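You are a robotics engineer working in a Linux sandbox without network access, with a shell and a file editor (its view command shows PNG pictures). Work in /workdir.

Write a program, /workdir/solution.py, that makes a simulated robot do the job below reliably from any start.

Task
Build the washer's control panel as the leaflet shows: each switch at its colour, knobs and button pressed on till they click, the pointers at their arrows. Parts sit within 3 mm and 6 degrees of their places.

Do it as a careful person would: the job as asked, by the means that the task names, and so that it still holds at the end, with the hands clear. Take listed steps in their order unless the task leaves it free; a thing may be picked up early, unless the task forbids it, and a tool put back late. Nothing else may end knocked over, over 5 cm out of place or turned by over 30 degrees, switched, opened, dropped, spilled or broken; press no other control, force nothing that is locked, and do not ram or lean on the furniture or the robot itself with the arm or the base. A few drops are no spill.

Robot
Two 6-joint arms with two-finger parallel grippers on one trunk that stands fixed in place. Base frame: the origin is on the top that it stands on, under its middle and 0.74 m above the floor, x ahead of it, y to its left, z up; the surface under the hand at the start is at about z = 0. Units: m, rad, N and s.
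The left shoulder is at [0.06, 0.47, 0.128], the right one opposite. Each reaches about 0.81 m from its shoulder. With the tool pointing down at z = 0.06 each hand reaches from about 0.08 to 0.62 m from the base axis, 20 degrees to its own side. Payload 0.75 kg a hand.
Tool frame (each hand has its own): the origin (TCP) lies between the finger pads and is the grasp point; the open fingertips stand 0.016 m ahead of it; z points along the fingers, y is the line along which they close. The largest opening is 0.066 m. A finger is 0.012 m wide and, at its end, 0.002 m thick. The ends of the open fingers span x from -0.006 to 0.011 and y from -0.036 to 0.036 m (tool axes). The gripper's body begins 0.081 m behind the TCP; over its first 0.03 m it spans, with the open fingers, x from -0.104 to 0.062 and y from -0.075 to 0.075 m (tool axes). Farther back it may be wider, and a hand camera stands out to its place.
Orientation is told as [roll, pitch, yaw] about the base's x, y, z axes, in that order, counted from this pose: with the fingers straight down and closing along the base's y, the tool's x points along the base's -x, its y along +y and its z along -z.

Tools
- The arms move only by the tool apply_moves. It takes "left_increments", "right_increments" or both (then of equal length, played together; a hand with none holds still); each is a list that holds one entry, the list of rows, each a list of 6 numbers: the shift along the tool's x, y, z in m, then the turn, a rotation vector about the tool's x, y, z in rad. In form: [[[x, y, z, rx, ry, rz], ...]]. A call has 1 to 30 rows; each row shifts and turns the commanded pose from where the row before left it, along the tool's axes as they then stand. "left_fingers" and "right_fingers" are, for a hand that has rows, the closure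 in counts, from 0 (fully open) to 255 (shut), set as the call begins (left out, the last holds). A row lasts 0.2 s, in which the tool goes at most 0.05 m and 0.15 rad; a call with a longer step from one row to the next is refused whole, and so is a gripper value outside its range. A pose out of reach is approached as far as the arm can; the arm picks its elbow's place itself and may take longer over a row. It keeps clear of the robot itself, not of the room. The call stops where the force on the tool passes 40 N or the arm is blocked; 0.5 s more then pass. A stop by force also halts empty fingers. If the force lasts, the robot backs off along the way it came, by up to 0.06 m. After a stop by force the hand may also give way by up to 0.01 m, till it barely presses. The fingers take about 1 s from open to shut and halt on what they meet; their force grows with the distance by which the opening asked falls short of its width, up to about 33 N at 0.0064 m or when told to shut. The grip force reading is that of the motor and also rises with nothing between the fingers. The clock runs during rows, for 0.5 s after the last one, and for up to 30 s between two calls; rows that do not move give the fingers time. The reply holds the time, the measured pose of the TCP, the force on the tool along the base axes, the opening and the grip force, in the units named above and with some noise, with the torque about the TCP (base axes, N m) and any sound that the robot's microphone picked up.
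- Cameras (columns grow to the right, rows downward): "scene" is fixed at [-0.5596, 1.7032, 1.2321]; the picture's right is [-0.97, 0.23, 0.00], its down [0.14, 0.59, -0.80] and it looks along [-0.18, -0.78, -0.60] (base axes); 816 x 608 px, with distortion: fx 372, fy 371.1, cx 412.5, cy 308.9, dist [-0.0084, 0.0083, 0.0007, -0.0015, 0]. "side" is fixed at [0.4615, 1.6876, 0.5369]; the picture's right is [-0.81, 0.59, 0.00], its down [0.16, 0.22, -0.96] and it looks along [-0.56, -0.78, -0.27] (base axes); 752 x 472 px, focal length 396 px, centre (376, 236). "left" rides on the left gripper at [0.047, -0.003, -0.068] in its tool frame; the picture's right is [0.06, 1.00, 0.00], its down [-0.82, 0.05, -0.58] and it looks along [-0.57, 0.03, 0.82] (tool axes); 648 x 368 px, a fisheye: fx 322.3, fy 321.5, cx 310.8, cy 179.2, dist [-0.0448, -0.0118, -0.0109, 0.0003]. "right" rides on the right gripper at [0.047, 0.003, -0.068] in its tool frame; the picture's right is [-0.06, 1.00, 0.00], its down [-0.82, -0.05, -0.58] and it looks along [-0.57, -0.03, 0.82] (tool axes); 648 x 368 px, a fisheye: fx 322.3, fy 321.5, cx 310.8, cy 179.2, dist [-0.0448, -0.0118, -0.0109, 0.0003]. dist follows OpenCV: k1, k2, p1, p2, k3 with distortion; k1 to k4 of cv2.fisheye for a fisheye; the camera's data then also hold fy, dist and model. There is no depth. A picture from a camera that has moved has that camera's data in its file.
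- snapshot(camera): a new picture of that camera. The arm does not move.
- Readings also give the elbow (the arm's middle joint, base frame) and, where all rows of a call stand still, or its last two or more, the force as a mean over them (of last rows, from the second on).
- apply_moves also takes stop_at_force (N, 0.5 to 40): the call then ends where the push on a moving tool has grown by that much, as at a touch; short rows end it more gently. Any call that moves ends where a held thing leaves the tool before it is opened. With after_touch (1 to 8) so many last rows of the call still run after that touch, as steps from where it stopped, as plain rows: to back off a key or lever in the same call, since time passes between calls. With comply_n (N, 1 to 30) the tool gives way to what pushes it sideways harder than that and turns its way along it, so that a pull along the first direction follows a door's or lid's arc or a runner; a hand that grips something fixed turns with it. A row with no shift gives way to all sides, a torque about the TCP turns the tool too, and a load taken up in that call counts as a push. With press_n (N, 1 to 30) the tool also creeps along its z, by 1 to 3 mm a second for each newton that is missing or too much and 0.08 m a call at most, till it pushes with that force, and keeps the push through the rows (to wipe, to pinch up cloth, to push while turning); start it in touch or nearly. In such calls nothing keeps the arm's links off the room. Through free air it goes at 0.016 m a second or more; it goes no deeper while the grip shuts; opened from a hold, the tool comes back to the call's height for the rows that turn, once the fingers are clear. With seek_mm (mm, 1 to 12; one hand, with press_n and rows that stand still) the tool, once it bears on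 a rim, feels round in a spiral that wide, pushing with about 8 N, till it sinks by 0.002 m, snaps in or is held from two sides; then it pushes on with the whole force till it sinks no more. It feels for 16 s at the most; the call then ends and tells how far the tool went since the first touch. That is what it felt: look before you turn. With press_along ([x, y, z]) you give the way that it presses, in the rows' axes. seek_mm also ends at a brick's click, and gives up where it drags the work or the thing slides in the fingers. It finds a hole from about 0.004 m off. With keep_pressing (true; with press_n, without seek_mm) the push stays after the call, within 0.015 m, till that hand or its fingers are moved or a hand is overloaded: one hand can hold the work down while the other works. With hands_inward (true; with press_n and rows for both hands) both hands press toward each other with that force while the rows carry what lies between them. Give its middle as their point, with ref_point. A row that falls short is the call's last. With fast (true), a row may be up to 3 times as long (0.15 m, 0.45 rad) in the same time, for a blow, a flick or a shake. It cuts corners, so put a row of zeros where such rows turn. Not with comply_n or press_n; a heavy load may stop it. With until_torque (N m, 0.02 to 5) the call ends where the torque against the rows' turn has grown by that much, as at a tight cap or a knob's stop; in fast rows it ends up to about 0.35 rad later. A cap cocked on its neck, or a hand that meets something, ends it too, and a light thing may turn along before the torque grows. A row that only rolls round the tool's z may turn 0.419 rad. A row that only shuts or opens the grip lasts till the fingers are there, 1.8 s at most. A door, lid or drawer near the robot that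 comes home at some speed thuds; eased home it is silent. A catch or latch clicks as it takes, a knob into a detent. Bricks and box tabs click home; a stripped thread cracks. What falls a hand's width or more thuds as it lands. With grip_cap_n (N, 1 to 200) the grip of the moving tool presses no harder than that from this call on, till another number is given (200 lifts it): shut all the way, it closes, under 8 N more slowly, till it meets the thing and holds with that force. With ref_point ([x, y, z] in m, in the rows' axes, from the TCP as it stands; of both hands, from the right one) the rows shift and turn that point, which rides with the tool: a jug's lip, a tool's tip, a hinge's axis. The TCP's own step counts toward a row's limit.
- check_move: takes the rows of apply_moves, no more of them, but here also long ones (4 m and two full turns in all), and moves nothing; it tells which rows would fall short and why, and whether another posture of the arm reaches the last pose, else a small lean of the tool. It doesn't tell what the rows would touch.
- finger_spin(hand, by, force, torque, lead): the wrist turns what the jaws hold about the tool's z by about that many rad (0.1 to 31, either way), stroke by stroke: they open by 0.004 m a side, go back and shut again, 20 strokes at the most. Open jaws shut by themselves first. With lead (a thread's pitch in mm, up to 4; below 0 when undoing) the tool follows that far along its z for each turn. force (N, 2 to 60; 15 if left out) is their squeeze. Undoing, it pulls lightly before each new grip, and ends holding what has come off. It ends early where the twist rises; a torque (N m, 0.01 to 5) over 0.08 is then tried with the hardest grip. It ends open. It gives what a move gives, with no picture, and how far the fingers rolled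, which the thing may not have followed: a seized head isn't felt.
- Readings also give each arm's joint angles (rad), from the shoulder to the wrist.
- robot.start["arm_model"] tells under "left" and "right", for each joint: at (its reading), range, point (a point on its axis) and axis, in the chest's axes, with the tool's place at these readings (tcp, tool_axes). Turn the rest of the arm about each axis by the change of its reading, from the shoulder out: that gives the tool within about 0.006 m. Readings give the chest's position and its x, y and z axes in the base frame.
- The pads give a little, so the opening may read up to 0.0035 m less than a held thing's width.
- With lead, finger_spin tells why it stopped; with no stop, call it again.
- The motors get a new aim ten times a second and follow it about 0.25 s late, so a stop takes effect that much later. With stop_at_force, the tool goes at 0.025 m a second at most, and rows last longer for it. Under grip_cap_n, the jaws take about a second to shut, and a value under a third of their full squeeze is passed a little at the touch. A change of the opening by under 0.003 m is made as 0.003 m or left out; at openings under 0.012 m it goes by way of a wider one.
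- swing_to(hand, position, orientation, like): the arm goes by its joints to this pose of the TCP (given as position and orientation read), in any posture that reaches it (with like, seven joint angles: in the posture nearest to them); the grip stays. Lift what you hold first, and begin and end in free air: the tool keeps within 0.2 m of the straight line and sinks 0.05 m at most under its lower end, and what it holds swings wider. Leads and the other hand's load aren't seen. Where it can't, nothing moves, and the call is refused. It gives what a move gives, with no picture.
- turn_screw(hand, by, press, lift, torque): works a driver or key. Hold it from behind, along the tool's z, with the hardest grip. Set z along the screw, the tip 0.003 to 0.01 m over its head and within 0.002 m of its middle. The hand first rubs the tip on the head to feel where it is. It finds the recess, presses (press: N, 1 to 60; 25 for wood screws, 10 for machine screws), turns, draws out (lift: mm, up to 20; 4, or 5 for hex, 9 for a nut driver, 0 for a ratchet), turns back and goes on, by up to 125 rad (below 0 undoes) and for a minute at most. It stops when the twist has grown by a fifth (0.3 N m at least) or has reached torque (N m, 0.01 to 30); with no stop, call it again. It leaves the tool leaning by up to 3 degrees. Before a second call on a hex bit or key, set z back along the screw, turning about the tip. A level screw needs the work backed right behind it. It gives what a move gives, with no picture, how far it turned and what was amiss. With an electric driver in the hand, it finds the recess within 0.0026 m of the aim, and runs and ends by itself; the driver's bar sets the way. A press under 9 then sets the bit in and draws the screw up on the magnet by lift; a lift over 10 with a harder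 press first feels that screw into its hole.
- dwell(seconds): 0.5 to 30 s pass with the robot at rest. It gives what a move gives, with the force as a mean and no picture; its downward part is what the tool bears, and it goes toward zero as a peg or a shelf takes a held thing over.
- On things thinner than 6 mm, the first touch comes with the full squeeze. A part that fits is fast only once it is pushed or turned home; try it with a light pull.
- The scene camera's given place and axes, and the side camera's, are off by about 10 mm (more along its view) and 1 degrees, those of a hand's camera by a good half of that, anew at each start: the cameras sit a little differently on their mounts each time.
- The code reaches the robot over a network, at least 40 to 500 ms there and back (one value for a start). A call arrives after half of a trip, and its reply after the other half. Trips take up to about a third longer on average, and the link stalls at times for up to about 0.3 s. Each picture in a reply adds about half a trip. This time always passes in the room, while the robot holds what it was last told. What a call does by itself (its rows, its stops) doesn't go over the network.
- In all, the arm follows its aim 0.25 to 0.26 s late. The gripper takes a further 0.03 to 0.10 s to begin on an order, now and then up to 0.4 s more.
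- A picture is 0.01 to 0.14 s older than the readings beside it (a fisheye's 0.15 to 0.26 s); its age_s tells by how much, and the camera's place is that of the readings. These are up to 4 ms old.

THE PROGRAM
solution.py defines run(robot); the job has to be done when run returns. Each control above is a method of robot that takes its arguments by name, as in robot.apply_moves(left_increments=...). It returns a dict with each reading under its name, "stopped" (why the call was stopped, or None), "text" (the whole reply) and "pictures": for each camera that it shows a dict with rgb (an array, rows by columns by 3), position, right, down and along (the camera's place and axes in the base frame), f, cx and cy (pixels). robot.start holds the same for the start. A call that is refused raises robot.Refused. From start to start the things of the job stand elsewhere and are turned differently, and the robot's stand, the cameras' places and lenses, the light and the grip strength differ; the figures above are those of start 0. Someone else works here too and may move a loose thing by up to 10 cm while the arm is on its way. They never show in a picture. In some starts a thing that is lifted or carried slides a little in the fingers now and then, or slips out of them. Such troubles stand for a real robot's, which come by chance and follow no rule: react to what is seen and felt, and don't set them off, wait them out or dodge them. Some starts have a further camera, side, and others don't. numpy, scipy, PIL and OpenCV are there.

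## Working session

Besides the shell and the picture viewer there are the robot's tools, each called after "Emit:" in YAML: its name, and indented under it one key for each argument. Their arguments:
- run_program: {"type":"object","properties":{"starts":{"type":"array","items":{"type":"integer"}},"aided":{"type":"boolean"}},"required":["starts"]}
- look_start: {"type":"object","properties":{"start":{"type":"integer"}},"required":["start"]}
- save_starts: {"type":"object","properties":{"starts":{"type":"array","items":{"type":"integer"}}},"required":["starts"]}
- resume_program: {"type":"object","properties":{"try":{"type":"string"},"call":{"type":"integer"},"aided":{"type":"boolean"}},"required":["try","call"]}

Start 0 reads:
time_s: 0.0
left_position: [0.3281, 0.1339, 0.2172]
left_orientation: [0.009, 0.007, 0.0]
left_wrist_force: [0.2, 1.0, 0.2]
left_torque: [0.02, -0.01, 0.02]
left_gripper_width: 0.066
left_gripper_force: 0.1
left_joint angles: [0.897, 0.253, 0.0, 1.274, 0.0, 1.627, 0.897]
left_elbow: [0.143, 0.366, 0.404]
right_position: [0.332, -0.1228, 0.2613]
right_orientation: [-0.009, 0.007, 0.002]
right_wrist_force: [0.1, 0.2, 0.0]
right_torque: [0.01, 0.03, 0.02]
right_gripper_width: 0.066
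right_gripper_force: 0.0
right_joint angles: [0.906, 0.319, 0.0, 1.026, 0.0, 1.806, 0.902]
right_elbow: [0.1529, -0.3511, 0.3939]
chest position: [0.0001, -0.0001, 0.1281]
chest axes: [[1.0, 0.0004, 0.0], [-0.0004, 1.0, 0.0], [0.0, 0.0, 1.0]]
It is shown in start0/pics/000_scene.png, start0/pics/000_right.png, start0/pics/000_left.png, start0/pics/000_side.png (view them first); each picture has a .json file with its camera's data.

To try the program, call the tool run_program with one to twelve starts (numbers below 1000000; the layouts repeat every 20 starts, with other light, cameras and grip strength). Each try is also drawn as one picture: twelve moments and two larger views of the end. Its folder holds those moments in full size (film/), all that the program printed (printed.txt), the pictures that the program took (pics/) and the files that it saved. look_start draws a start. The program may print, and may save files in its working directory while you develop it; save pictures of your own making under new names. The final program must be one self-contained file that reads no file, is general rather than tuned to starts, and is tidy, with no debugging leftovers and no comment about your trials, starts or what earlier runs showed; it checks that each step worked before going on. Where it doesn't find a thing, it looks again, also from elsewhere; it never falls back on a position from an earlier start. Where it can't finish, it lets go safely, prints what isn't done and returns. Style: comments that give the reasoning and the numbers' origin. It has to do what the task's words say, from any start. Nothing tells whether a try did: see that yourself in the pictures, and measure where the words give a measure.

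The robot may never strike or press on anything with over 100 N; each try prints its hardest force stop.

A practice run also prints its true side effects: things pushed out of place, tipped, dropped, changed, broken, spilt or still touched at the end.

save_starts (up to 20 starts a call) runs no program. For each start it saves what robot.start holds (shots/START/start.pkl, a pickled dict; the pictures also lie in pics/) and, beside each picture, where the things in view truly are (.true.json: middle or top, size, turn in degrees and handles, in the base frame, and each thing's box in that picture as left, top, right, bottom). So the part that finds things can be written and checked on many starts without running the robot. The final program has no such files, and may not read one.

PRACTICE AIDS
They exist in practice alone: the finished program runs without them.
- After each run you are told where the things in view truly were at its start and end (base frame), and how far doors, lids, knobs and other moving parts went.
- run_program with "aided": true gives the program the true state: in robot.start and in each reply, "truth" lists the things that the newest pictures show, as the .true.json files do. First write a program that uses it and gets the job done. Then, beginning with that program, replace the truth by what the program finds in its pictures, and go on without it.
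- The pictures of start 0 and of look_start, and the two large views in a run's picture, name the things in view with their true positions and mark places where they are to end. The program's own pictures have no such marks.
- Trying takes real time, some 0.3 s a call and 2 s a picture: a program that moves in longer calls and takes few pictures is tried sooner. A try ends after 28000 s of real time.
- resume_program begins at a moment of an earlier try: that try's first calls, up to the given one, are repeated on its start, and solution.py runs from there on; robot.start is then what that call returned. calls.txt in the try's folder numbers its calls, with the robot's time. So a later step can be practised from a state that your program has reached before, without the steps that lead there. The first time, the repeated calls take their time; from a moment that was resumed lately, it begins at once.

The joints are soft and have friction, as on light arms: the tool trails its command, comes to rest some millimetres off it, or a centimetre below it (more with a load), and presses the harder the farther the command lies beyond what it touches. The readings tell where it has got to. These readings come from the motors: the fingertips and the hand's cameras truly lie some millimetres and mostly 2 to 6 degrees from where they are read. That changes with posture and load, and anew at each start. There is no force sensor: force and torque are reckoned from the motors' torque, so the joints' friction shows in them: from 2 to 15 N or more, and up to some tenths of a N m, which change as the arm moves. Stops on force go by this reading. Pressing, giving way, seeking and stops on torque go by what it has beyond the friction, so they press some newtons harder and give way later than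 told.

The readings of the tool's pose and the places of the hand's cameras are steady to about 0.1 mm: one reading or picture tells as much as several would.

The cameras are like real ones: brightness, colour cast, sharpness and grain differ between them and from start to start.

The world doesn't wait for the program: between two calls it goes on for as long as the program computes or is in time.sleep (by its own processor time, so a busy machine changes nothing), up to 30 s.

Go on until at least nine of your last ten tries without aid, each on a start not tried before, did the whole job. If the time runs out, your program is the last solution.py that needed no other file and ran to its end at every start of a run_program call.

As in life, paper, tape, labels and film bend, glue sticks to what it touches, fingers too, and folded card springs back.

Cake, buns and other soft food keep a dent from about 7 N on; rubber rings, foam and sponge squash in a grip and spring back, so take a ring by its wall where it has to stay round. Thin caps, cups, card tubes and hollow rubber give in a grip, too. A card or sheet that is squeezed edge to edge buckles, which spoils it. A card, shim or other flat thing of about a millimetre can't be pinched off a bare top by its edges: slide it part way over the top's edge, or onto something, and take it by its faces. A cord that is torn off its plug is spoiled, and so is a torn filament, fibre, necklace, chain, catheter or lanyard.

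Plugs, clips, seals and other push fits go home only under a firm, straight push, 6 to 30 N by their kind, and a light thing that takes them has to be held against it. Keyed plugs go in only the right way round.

```bash
cd /workdir; ls -laR . | head -50; for f in start0/pics/*.json; do echo $f; cat $f; echo; done; nproc; free -g; python3 -c "import cv2, scipy, numpy; print(cv2.__version__, scipy.__version__, numpy.__version__)"; python3 --version
```

```text
.:
total 16
drwxr-xr-x  4 agent agent 4096 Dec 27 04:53 .
drwxr-xr-x 22 root  root  4096 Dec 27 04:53 ..
drwxr-xr-x  2 agent agent 4096 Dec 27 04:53 pics
drwxr-xr-x  3 agent agent 4096 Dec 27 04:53 start0

./pics:
total 8
drwxr-xr-x 2 agent agent 4096 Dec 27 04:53 .
drwxr-xr-x 4 agent agent 4096 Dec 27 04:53 ..

./start0:
total 12
drwxr-xr-x 3 agent agent 4096 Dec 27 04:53 .
drwxr-xr-x 4 agent agent 4096 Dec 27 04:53 ..
drwxr-xr-x 2 agent agent 4096 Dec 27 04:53 pics

./start0/pics:
total 1972
drwxr-xr-x 2 agent agent   4096 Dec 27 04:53 .
drwxr-xr-x 3 agent agent   4096 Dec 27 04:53 ..
-rw-r--r-- 1 agent agent    275 Jan  1  1970 000_left.json
-rw-r--r-- 1 agent agent 293753 Jan  1  1970 000_left.png
-rw-r--r-- 1 agent agent    278 Jan  1  1970 000_right.json
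-rw-r--r-- 1 agent agent 360520 Jan  1  1970 000_right.png
-rw-r--r-- 1 agent agent    277 Jan  1  1970 000_scene.json
-rw-r--r-- 1 agent agent 805073 Jan  1  1970 000_scene.png
-rw-r--r-- 1 agent agent    197 Jan  1  1970 000_side.json
-rw-r--r-- 1 agent agent 527017 Jan  1  1970 000_side.png
start0/pics/000_left.json
{"position": [0.2822, 0.1298, 0.2863], "right": [-0.0584, 0.9983, 0.0117], "down": [0.8209, 0.0414, 0.5695], "along": [0.568, 0.0428, -0.8219], "f": 322.3, "cx": 310.8, "cy": 179.2, "fy": 321.5, "dist": [-0.0448, -0.0118, -0.0109, 0.0003], "model": "fisheye", "age_s": 0.193}
start0/pics/000_right.json
{"position": [0.2859, -0.1197, 0.3292], "right": [0.058, 0.9983, -0.0071], "down": [0.8208, -0.0436, 0.5696], "along": [0.5684, -0.0389, -0.8219], "f": 322.3, "cx": 310.8, "cy": 179.2, "fy": 321.5, "dist": [-0.0448, -0.0118, -0.0109, 0.0003], "model": "fisheye", "age_s": 0.201}
start0/pics/000_scene.json
{"position": [-0.5596, 1.7032, 1.2321], "right": [-0.9741, 0.2261, 0.0], "down": [0.1359, 0.5858, -0.799], "along": [-0.1806, -0.7783, -0.6013], "f": 372.0, "cx": 412.5, "cy": 308.9, "fy": 371.1, "dist": [-0.0084, 0.0083, 0.0007, -0.0015, 0], "model": "radial", "age_s": 0.062}
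start0/pics/000_side.json
{"position": [0.4615, 1.6876, 0.5369], "right": [-0.8106, 0.5856, 0.0], "down": [0.157, 0.2174, -0.9634], "along": [-0.5641, -0.7809, -0.2681], "f": 395.7, "cx": 376.0, "cy": 236.0, "age_s": 0.055}
2
               total        used        free      shared  buff/cache   available
Mem:               3           0           3           0           0           3
Swap:              0           0           0
4.12.0 1.16.1 2.3.5
Python 3.13.15
```

View /workdir/start0/pics/000_scene.png

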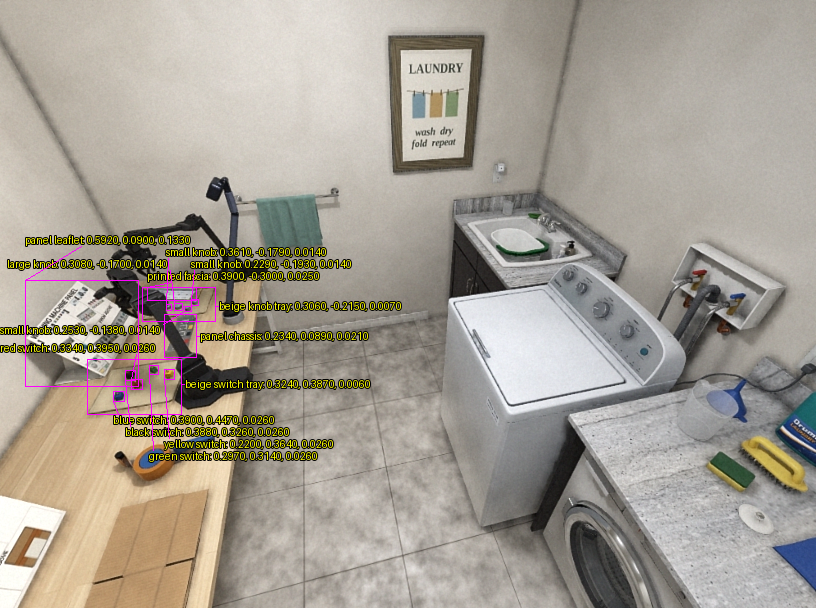

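View /workdir/start0/pics/000_right.png

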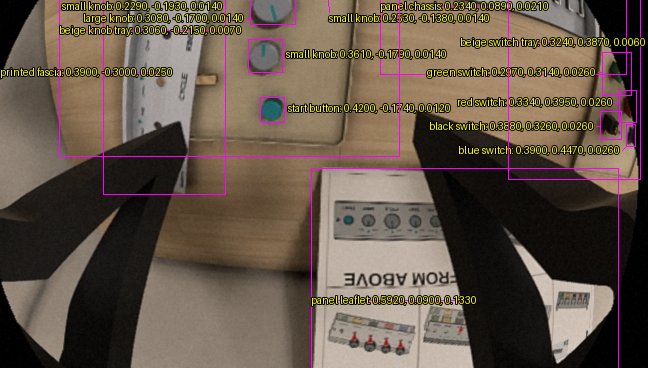

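View /workdir/start0/pics/000_left.png

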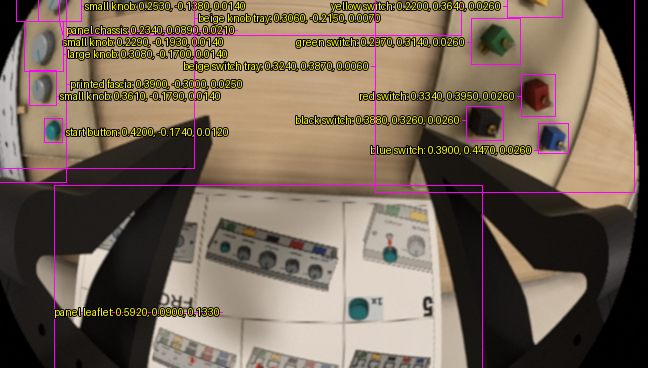

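View /workdir/start0/pics/000_side.png

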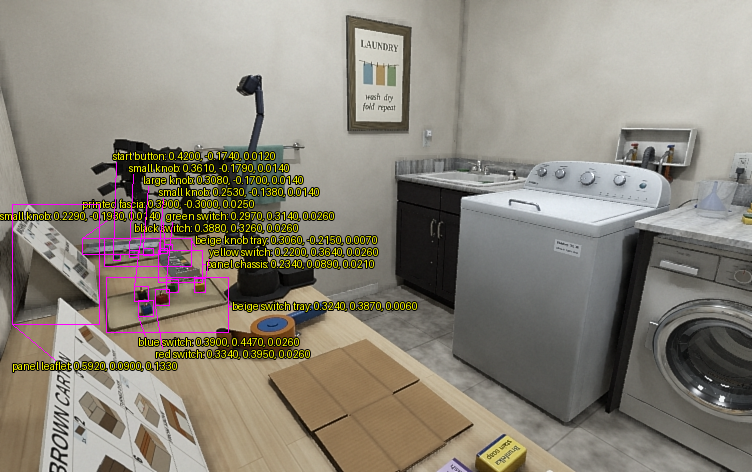

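Emit:
save_starts:
  starts: [0,1,2,3,4,5,6,7,8,9,10,11,12,13,14,15,16,17,18,19]

```text
shots/0: start.pkl, pics/000_scene.true.json, pics/000_right.true.json, pics/000_left.true.json, pics/000_side.true.json
shots/1: start.pkl, pics/000_scene.true.json, pics/000_right.true.json, pics/000_left.true.json, pics/000_side.true.json
shots/2: start.pkl, pics/000_scene.true.json, pics/000_right.true.json, pics/000_left.true.json, pics/000_side.true.json
shots/3: start.pkl, pics/000_scene.true.json, pics/000_right.true.json, pics/000_left.true.json, pics/000_side.true.json
shots/4: start.pkl, pics/000_scene.true.json, pics/000_right.true.json, pics/000_left.true.json, pics/000_side.true.json
shots/5: start.pkl, pics/000_scene.true.json, pics/000_right.true.json, pics/000_left.true.json, pics/000_side.true.json
shots/6: start.pkl, pics/000_scene.true.json, pics/000_right.true.json, pics/000_left.true.json, pics/000_side.true.json
shots/7: start.pkl, pics/000_scene.true.json, pics/000_right.true.json, pics/000_left.true.json, pics/000_side.true.json
shots/8: start.pkl, pics/000_scene.true.json, pics/000_right.true.json, pics/000_left.true.json, pics/000_side.true.json
shots/9: start.pkl, pics/000_scene.true.json, pics/000_right.true.json, pics/000_left.true.json, pics/000_side.true.json
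shots/10: start.pkl, pics/000_scene.true.json, pics/000_right.true.json, pics/000_left.true.json, pics/000_side.true.json
shots/11: start.pkl, pics/000_scene.true.json, pics/000_right.true.json, pics/000_left.true.json, pics/000_side.true.json
shots/12: start.pkl, pics/000_scene.true.json, pics/000_right.true.json, pics/000_left.true.json, pics/000_side.true.json
shots/13: start.pkl, pics/000_scene.true.json, pics/000_right.true.json, pics/000_left.true.json, pics/000_side.true.json
shots/14: start.pkl, pics/000_scene.true.json, pics/000_right.true.json, pics/000_left.true.json, pics/000_side.true.json
shots/15: start.pkl, pics/000_scene.true.json, pics/000_right.true.json, pics/000_left.true.json, pics/000_side.true.json
shots/16: start.pkl, pics/000_scene.true.json, pics/000_right.true.json, pics/000_left.true.json, pics/000_side.true.json
shots/17: start.pkl, pics/000_scene.true.json, pics/000_right.true.json, pics/000_left.true.json, pics/000_side.true.json
shots/18: start.pkl, pics/000_scene.true.json, pics/000_right.true.json, pics/000_left.true.json, pics/000_side.true.json
shots/19: start.pkl, pics/000_scene.true.json, pics/000_right.true.json, pics/000_left.true.json, pics/000_side.true.json
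```

```bash
cd /workdir; ls -R shots/0; cat shots/0/pics/000_scene.true.json; echo; cat shots/0/pics/000_right.true.json; echo; python3 -c "
import pickle
d=pickle.load(open('shots/0/start.pkl','rb'))
for k,v in d.items():
    if k=='pictures':
        for c,p in v.items(): print(c,{kk:(vv if kk!='rgb' else vv.shape) for kk,vv in p.items()})
    else: print(k,repr(v))
"
```

```text
shots/0:
pics
start.pkl

shots/0/pics:
000_left.json
000_left.png
000_left.true.json
000_right.json
000_right.png
000_right.true.json
000_scene.json
000_scene.png
000_scene.true.json
000_side.json
000_side.png
000_side.true.json
{"time_s": 0.0, "things": [{"name": "panel chassis", "centre": [0.234, 0.089, 0.021], "size": [0.276, 0.092, 0.042], "yaw": -87.0, "tilt": 0, "foot_top_z": [0.0, 0.042], "box": [164, 314, 196, 357]}, {"name": "blue switch", "centre": [0.39, 0.447, 0.026], "size": [0.028, 0.034, 0.043], "yaw": -83.0, "tilt": 0, "foot_top_z": [0.004, 0.047], "box": [113, 391, 124, 401]}, {"name": "red switch", "centre": [0.334, 0.395, 0.026], "size": [0.028, 0.034, 0.043], "yaw": 27.0, "tilt": 0, "foot_top_z": [0.004, 0.047], "box": [131, 379, 142, 389]}, {"name": "black switch", "centre": [0.388, 0.326, 0.026], "size": [0.028, 0.034, 0.043], "yaw": -87.0, "tilt": 0, "foot_top_z": [0.004, 0.047], "box": [125, 370, 135, 380]}, {"name": "yellow switch", "centre": [0.22, 0.364, 0.026], "size": [0.028, 0.034, 0.043], "yaw": -4.0, "tilt": 0, "foot_top_z": [0.004, 0.047], "box": [164, 369, 174, 379]}, {"name": "green switch", "centre": [0.297, 0.314, 0.026], "size": [0.02, 0.034, 0.043], "yaw": -122.0, "tilt": 0, "foot_top_z": [0.004, 0.047], "box": [149, 365, 158, 374]}, {"name": "printed fascia", "centre": [0.39, -0.3, 0.025], "size": [0.28, 0.084, 0.021], "yaw": 165.0, "tilt": 0, "foot_top_z":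 [0.014, 0.035], "handles": [[0.38, -0.338, 0.027]], "box": [147, 287, 196, 300]}, {"name": "small knob", "centre": [0.229, -0.193, 0.014], "size": [0.029, 0.029, 0.02], "yaw": 173.0, "tilt": 0, "foot_top_z": [0.004, 0.024], "box": [191, 299, 198, 305]}, {"name": "small knob", "centre": [0.253, -0.138, 0.014], "size": [0.029, 0.029, 0.02], "yaw": -132.0, "tilt": 0, "foot_top_z": [0.004, 0.024], "box": [184, 306, 191, 311]}, {"name": "large knob", "centre": [0.308, -0.17, 0.014], "size": [0.037, 0.037, 0.02], "yaw": -77.0, "tilt": 0, "foot_top_z": [0.004, 0.024], "box": [174, 303, 182, 310]}, {"name": "small knob", "centre": [0.361, -0.179, 0.014], "size": [0.029, 0.029, 0.02], "yaw": 86.0, "tilt": 0, "foot_top_z": [0.004, 0.024], "box": [166, 304, 171, 310]}, {"name": "start button", "centre": [0.42, -0.174, 0.012], "size": [0.022, 0.022, 0.016], "yaw": -92.0, "tilt": 0, "foot_top_z": [0.004, 0.02]}, {"name": "beige knob tray", "centre": [0.306, -0.215, 0.007], "size": [0.25, 0.31, 0.014], "yaw": -92.0, "tilt": 0, "foot_top_z": [0.0, 0.014], "box": [142, 287, 215, 321]}, {"name": "panel leaflet", "centre": [0.592, 0.09, 0.133], "size": [0.42, 0.193, 0.265], "yaw": -90.0, "tilt": 0, "foot_top_z": [0.0, 0.265], "box": [25, 280, 138, 386]}, {"name": "beige switch tray", "centre": [0.324, 0.387, 0.006], "size": [0.25, 0.31, 0.012], "yaw": -91.0, "tilt": 0, "foot_top_z": [0.0, 0.012], "box": [87, 359, 181, 414]}]}
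{"time_s": 0.0, "things": [{"name": "panel chassis", "centre": [0.234, 0.089, 0.021], "size": [0.276, 0.092, 0.042], "yaw": -87.0, "tilt": 0, "foot_top_z": [0.0, 0.042], "box": [380, -105, 626, 74]}, {"name": "blue switch", "centre": [0.39, 0.447, 0.026], "size": [0.028, 0.034, 0.043], "yaw": -83.0, "tilt": 0, "foot_top_z": [0.004, 0.047], "box": [626, 124, 635, 146]}, {"name": "red switch", "centre": [0.334, 0.395, 0.026], "size": [0.028, 0.034, 0.043], "yaw": 27.0, "tilt": 0, "foot_top_z": [0.004, 0.047], "box": [619, 90, 636, 122]}, {"name": "black switch", "centre": [0.388, 0.326, 0.026], "size": [0.028, 0.034, 0.043], "yaw": -87.0, "tilt": 0, "foot_top_z": [0.004, 0.047], "box": [600, 111, 621, 139]}, {"name": "yellow switch", "centre": [0.22, 0.364, 0.026], "size": [0.028, 0.034, 0.043], "yaw": -4.0, "tilt": 0, "foot_top_z": [0.004, 0.047]}, {"name": "green switch", "centre": [0.297, 0.314, 0.026], "size": [0.02, 0.034, 0.043], "yaw": -122.0, "tilt": 0, "foot_top_z": [0.004, 0.047], "box": [602, 52, 631, 95]}, {"name": "printed fascia", "centre": [0.39, -0.3, 0.025], "size": [0.28, 0.084, 0.021], "yaw": 165.0, "tilt": 0, "foot_top_z": [0.014, 0.035], "handles": [[0.38, -0.338, 0.027]], "box": [103, -54, 225, 194]}, {"name": "small knob", "centre": [0.229, -0.193, 0.014], "size": [0.029, 0.029, 0.02], "yaw": 173.0, "tilt": 0, "foot_top_z": [0.004, 0.024], "box": [229, -83, 269, -51]}, {"name": "small knob", "centre": [0.253, -0.138, 0.014], "size": [0.029, 0.029, 0.02], "yaw": -132.0, "tilt": 0, "foot_top_z": [0.004, 0.024], "box": [291, -63, 325, -35]}, {"name": "large knob", "centre": [0.308, -0.17, 0.014], "size": [0.037, 0.037, 0.02], "yaw": -77.0, "tilt": 0, "foot_top_z": [0.004, 0.024], "box": [250, -15, 295, 24]}, {"name": "small knob", "centre": [0.361, -0.179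, 0.014], "size": [0.029, 0.029, 0.02], "yaw": 86.0, "tilt": 0, "foot_top_z": [0.004, 0.024], "box": [248, 39, 282, 72]}, {"name": "start button", "centre": [0.42, -0.174, 0.012], "size": [0.022, 0.022, 0.016], "yaw": -92.0, "tilt": 0, "foot_top_z": [0.004, 0.02], "box": [260, 97, 284, 122]}, {"name": "beige knob tray", "centre": [0.306, -0.215, 0.007], "size": [0.25, 0.31, 0.014], "yaw": -92.0, "tilt": 0, "foot_top_z": [0.0, 0.014], "box": [59, -126, 399, 156]}, {"name": "panel leaflet", "centre": [0.592, 0.09, 0.133], "size": [0.42, 0.193, 0.265], "yaw": -90.0, "tilt": 0, "foot_top_z": [0.0, 0.265], "box": [311, 168, 618, 436]}, {"name": "beige switch tray", "centre": [0.324, 0.387, 0.006], "size": [0.25, 0.31, 0.012], "yaw": -91.0, "tilt": 0, "foot_top_z": [0.0, 0.012], "box": [508, -66, 640, 179]}]}
stopped None
text 'time_s: 0.0\nleft_position: [0.3281, 0.1339, 0.2172]\nleft_orientation: [0.009, 0.007, 0.0]\nleft_wrist_force: [0.2, 1.0, 0.2]\nleft_torque: [0.02, -0.01, 0.02]\nleft_gripper_width: 0.066\nleft_gripper_force: 0.1\nleft_joint angles: [0.897, 0.253, 0.0, 1.274, 0.0, 1.627, 0.897]\nleft_elbow: [0.143, 0.366, 0.404]\nright_position: [0.332, -0.1228, 0.2613]\nright_orientation: [-0.009, 0.007, 0.002]\nright_wrist_force: [0.1, 0.2, 0.0]\nright_torque: [0.01, 0.03, 0.02]\nright_gripper_width: 0.066\nright_gripper_force: 0.0\nright_joint angles: [0.906, 0.319, 0.0, 1.026, 0.0, 1.806, 0.902]\nright_elbow: [0.1529, -0.3511, 0.3939]\nchest position: [0.0001, -0.0001, 0.1281]\nchest axes: [[1.0, 0.0004, 0.0], [-0.0004, 1.0, 0.0], [0.0, 0.0, 1.0]]'
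time_s 0.0
left_position [0.3281, 0.1339, 0.2172]
left_orientation [0.009, 0.007, 0.0]
left_wrist_force [0.2, 1.0, 0.2]
left_torque [0.02, -0.01, 0.02]
left_gripper_width 0.066
left_gripper_force 0.1
left_joint angles [0.897, 0.253, 0.0, 1.274, 0.0, 1.627, 0.897]
left_elbow [0.143, 0.366, 0.404]
right_position [0.332, -0.1228, 0.2613]
right_orientation [-0.009, 0.007, 0.002]
right_wrist_force [0.1, 0.2, 0.0]
right_torque [0.01, 0.03, 0.02]
right_gripper_width 0.066
right_gripper_force 0.0
right_joint angles [0.906, 0.319, 0.0, 1.026, 0.0, 1.806, 0.902]
right_elbow [0.1529, -0.3511, 0.3939]
chest position [0.0001, -0.0001, 0.1281]
chest axes [[1.0, 0.0004, 0.0], [-0.0004, 1.0, 0.0], [0.0, 0.0, 1.0]]
scene {'position': array([-0.5596,  1.7032,  1.2321]), 'right': array([-0.9741,  0.2261,  0.    ]), 'down': array([ 0.1359,  0.5858, -0.799 ]), 'along': array([-0.1806, -0.7783, -0.6013]), 'f': 372.0, 'cx': 412.5, 'cy': 308.9, 'fy': 371.1, 'dist': array([-0.0084,  0.0083,  0.0007, -0.0015,  0.    ]), 'model': 'radial', 'age_s': 0.062, 'rgb': (608, 816, 3)}
right {'position': array([ 0.2859, -0.1197,  0.3292]), 'right': array([ 0.058 ,  0.9983, -0.0071]), 'down': array([ 0.8208, -0.0436,  0.5696]), 'along': array([ 0.5684, -0.0389, -0.8219]), 'f': 322.3, 'cx': 310.8, 'cy': 179.2, 'fy': 321.5, 'dist': array([-0.0448, -0.0118, -0.0109,  0.0003]), 'model': 'fisheye', 'age_s': 0.201, 'rgb': (368, 648, 3)}
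left {'position': array([0.2822, 0.1298, 0.2863]), 'right': array([-0.0584,  0.9983,  0.0117]), 'down': array([0.8209, 0.0414, 0.5695]), 'along': array([ 0.568 ,  0.0428, -0.8219]), 'f': 322.3, 'cx': 310.8, 'cy': 179.2, 'fy': 321.5, 'dist': array([-0.0448, -0.0118, -0.0109,  0.0003]), 'model': 'fisheye', 'age_s': 0.193, 'rgb': (368, 648, 3)}
side {'position': array([0.4615, 1.6876, 0.5369]), 'right': array([-0.8106,  0.5856,  0.    ]), 'down': array([ 0.157 ,  0.2174, -0.9634]), 'along': array([-0.5641, -0.7809, -0.2681]), 'f': 395.7, 'cx': 376.0, 'cy': 236.0, 'age_s': 0.055, 'rgb': (472, 752, 3)}
arm_model {'left': {'at': [0.89762, 0.25325, 0.0, 1.27322, 0.00017, 1.62734, 0.8964], 'range': [[-3.05433, 3.05433], [-1.81514, 1.22173], [0.0, 0.0], [0.03491, 3.10669], [-3.05433, 3.05433], [-1.8326, 2.19911], [-3.05433, 3.05433]], 'point': [[0.06, 0.47, -0.048], [0.06, 0.47, 0.0], [0.06, 0.47, 0.0], [0.1428, 0.3662, 0.2756], [0.2673, 0.2099, 0.2844], [0.3296, 0.1318, 0.2889], [0.3288, 0.1328, 0.1841]], 'axis': [[0.0, 0.0, -1.0], [0.7819, 0.6234, 0.0], [0.0, 0.0, 0.0], [0.7819, 0.6234, 0.0], [-0.6228, 0.7811, -0.0443], [0.7819, 0.6234, -0.0002], [0.0078, -0.0095, 0.9999]], 'slides': [False, False, False, False, False, False, False], 'tcp': [0.3281, 0.1337, 0.0891], 'tool_axes': [[-1.0, 0.0004, 0.007], [0.0005, 1.0, 0.0094], [-0.007, 0.0095, -0.9999]]}, 'right': {'at': [0.90583, 0.3194, 0.0, 1.02678, 0.0007, 1.80676, 0.90303], 'range': [[-3.05433, 3.05433], [-1.81514, 1.22173], [0.0, 0.0], [0.03491, 3.10669], [-3.05433, 3.05433], [-1.8326, 2.19911], [-3.05433, 3.05433]], 'point': [[0.06, -0.47, -0.048], [0.06, -0.47, 0.0], [0.06, -0.47, 0.0], [0.153, -0.3514, 0.2662], [0.2733, -0.1979, 0.3107], [0.3335, -0.1212, 0.3329], [0.3327, -0.1221, 0.2282]], 'axis': [[0.0, 0.0, 1.0], [-0.787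, 0.617, 0.0], [0.0, 0.0, 0.0], [-0.787, 0.617, 0.0], [0.6015, 0.7672, 0.2226], [-0.7871, 0.6169, 0.0008], [-0.0077, -0.0086, -0.9999]], 'slides': [False, False, False, False, False, False, False], 'tcp': [0.332, -0.1229, 0.1332], 'tool_axes': [[-1.0, -0.0021, 0.0069], [-0.0022, 1.0, -0.0085], [-0.0069, -0.0086, -0.9999]]}}
```

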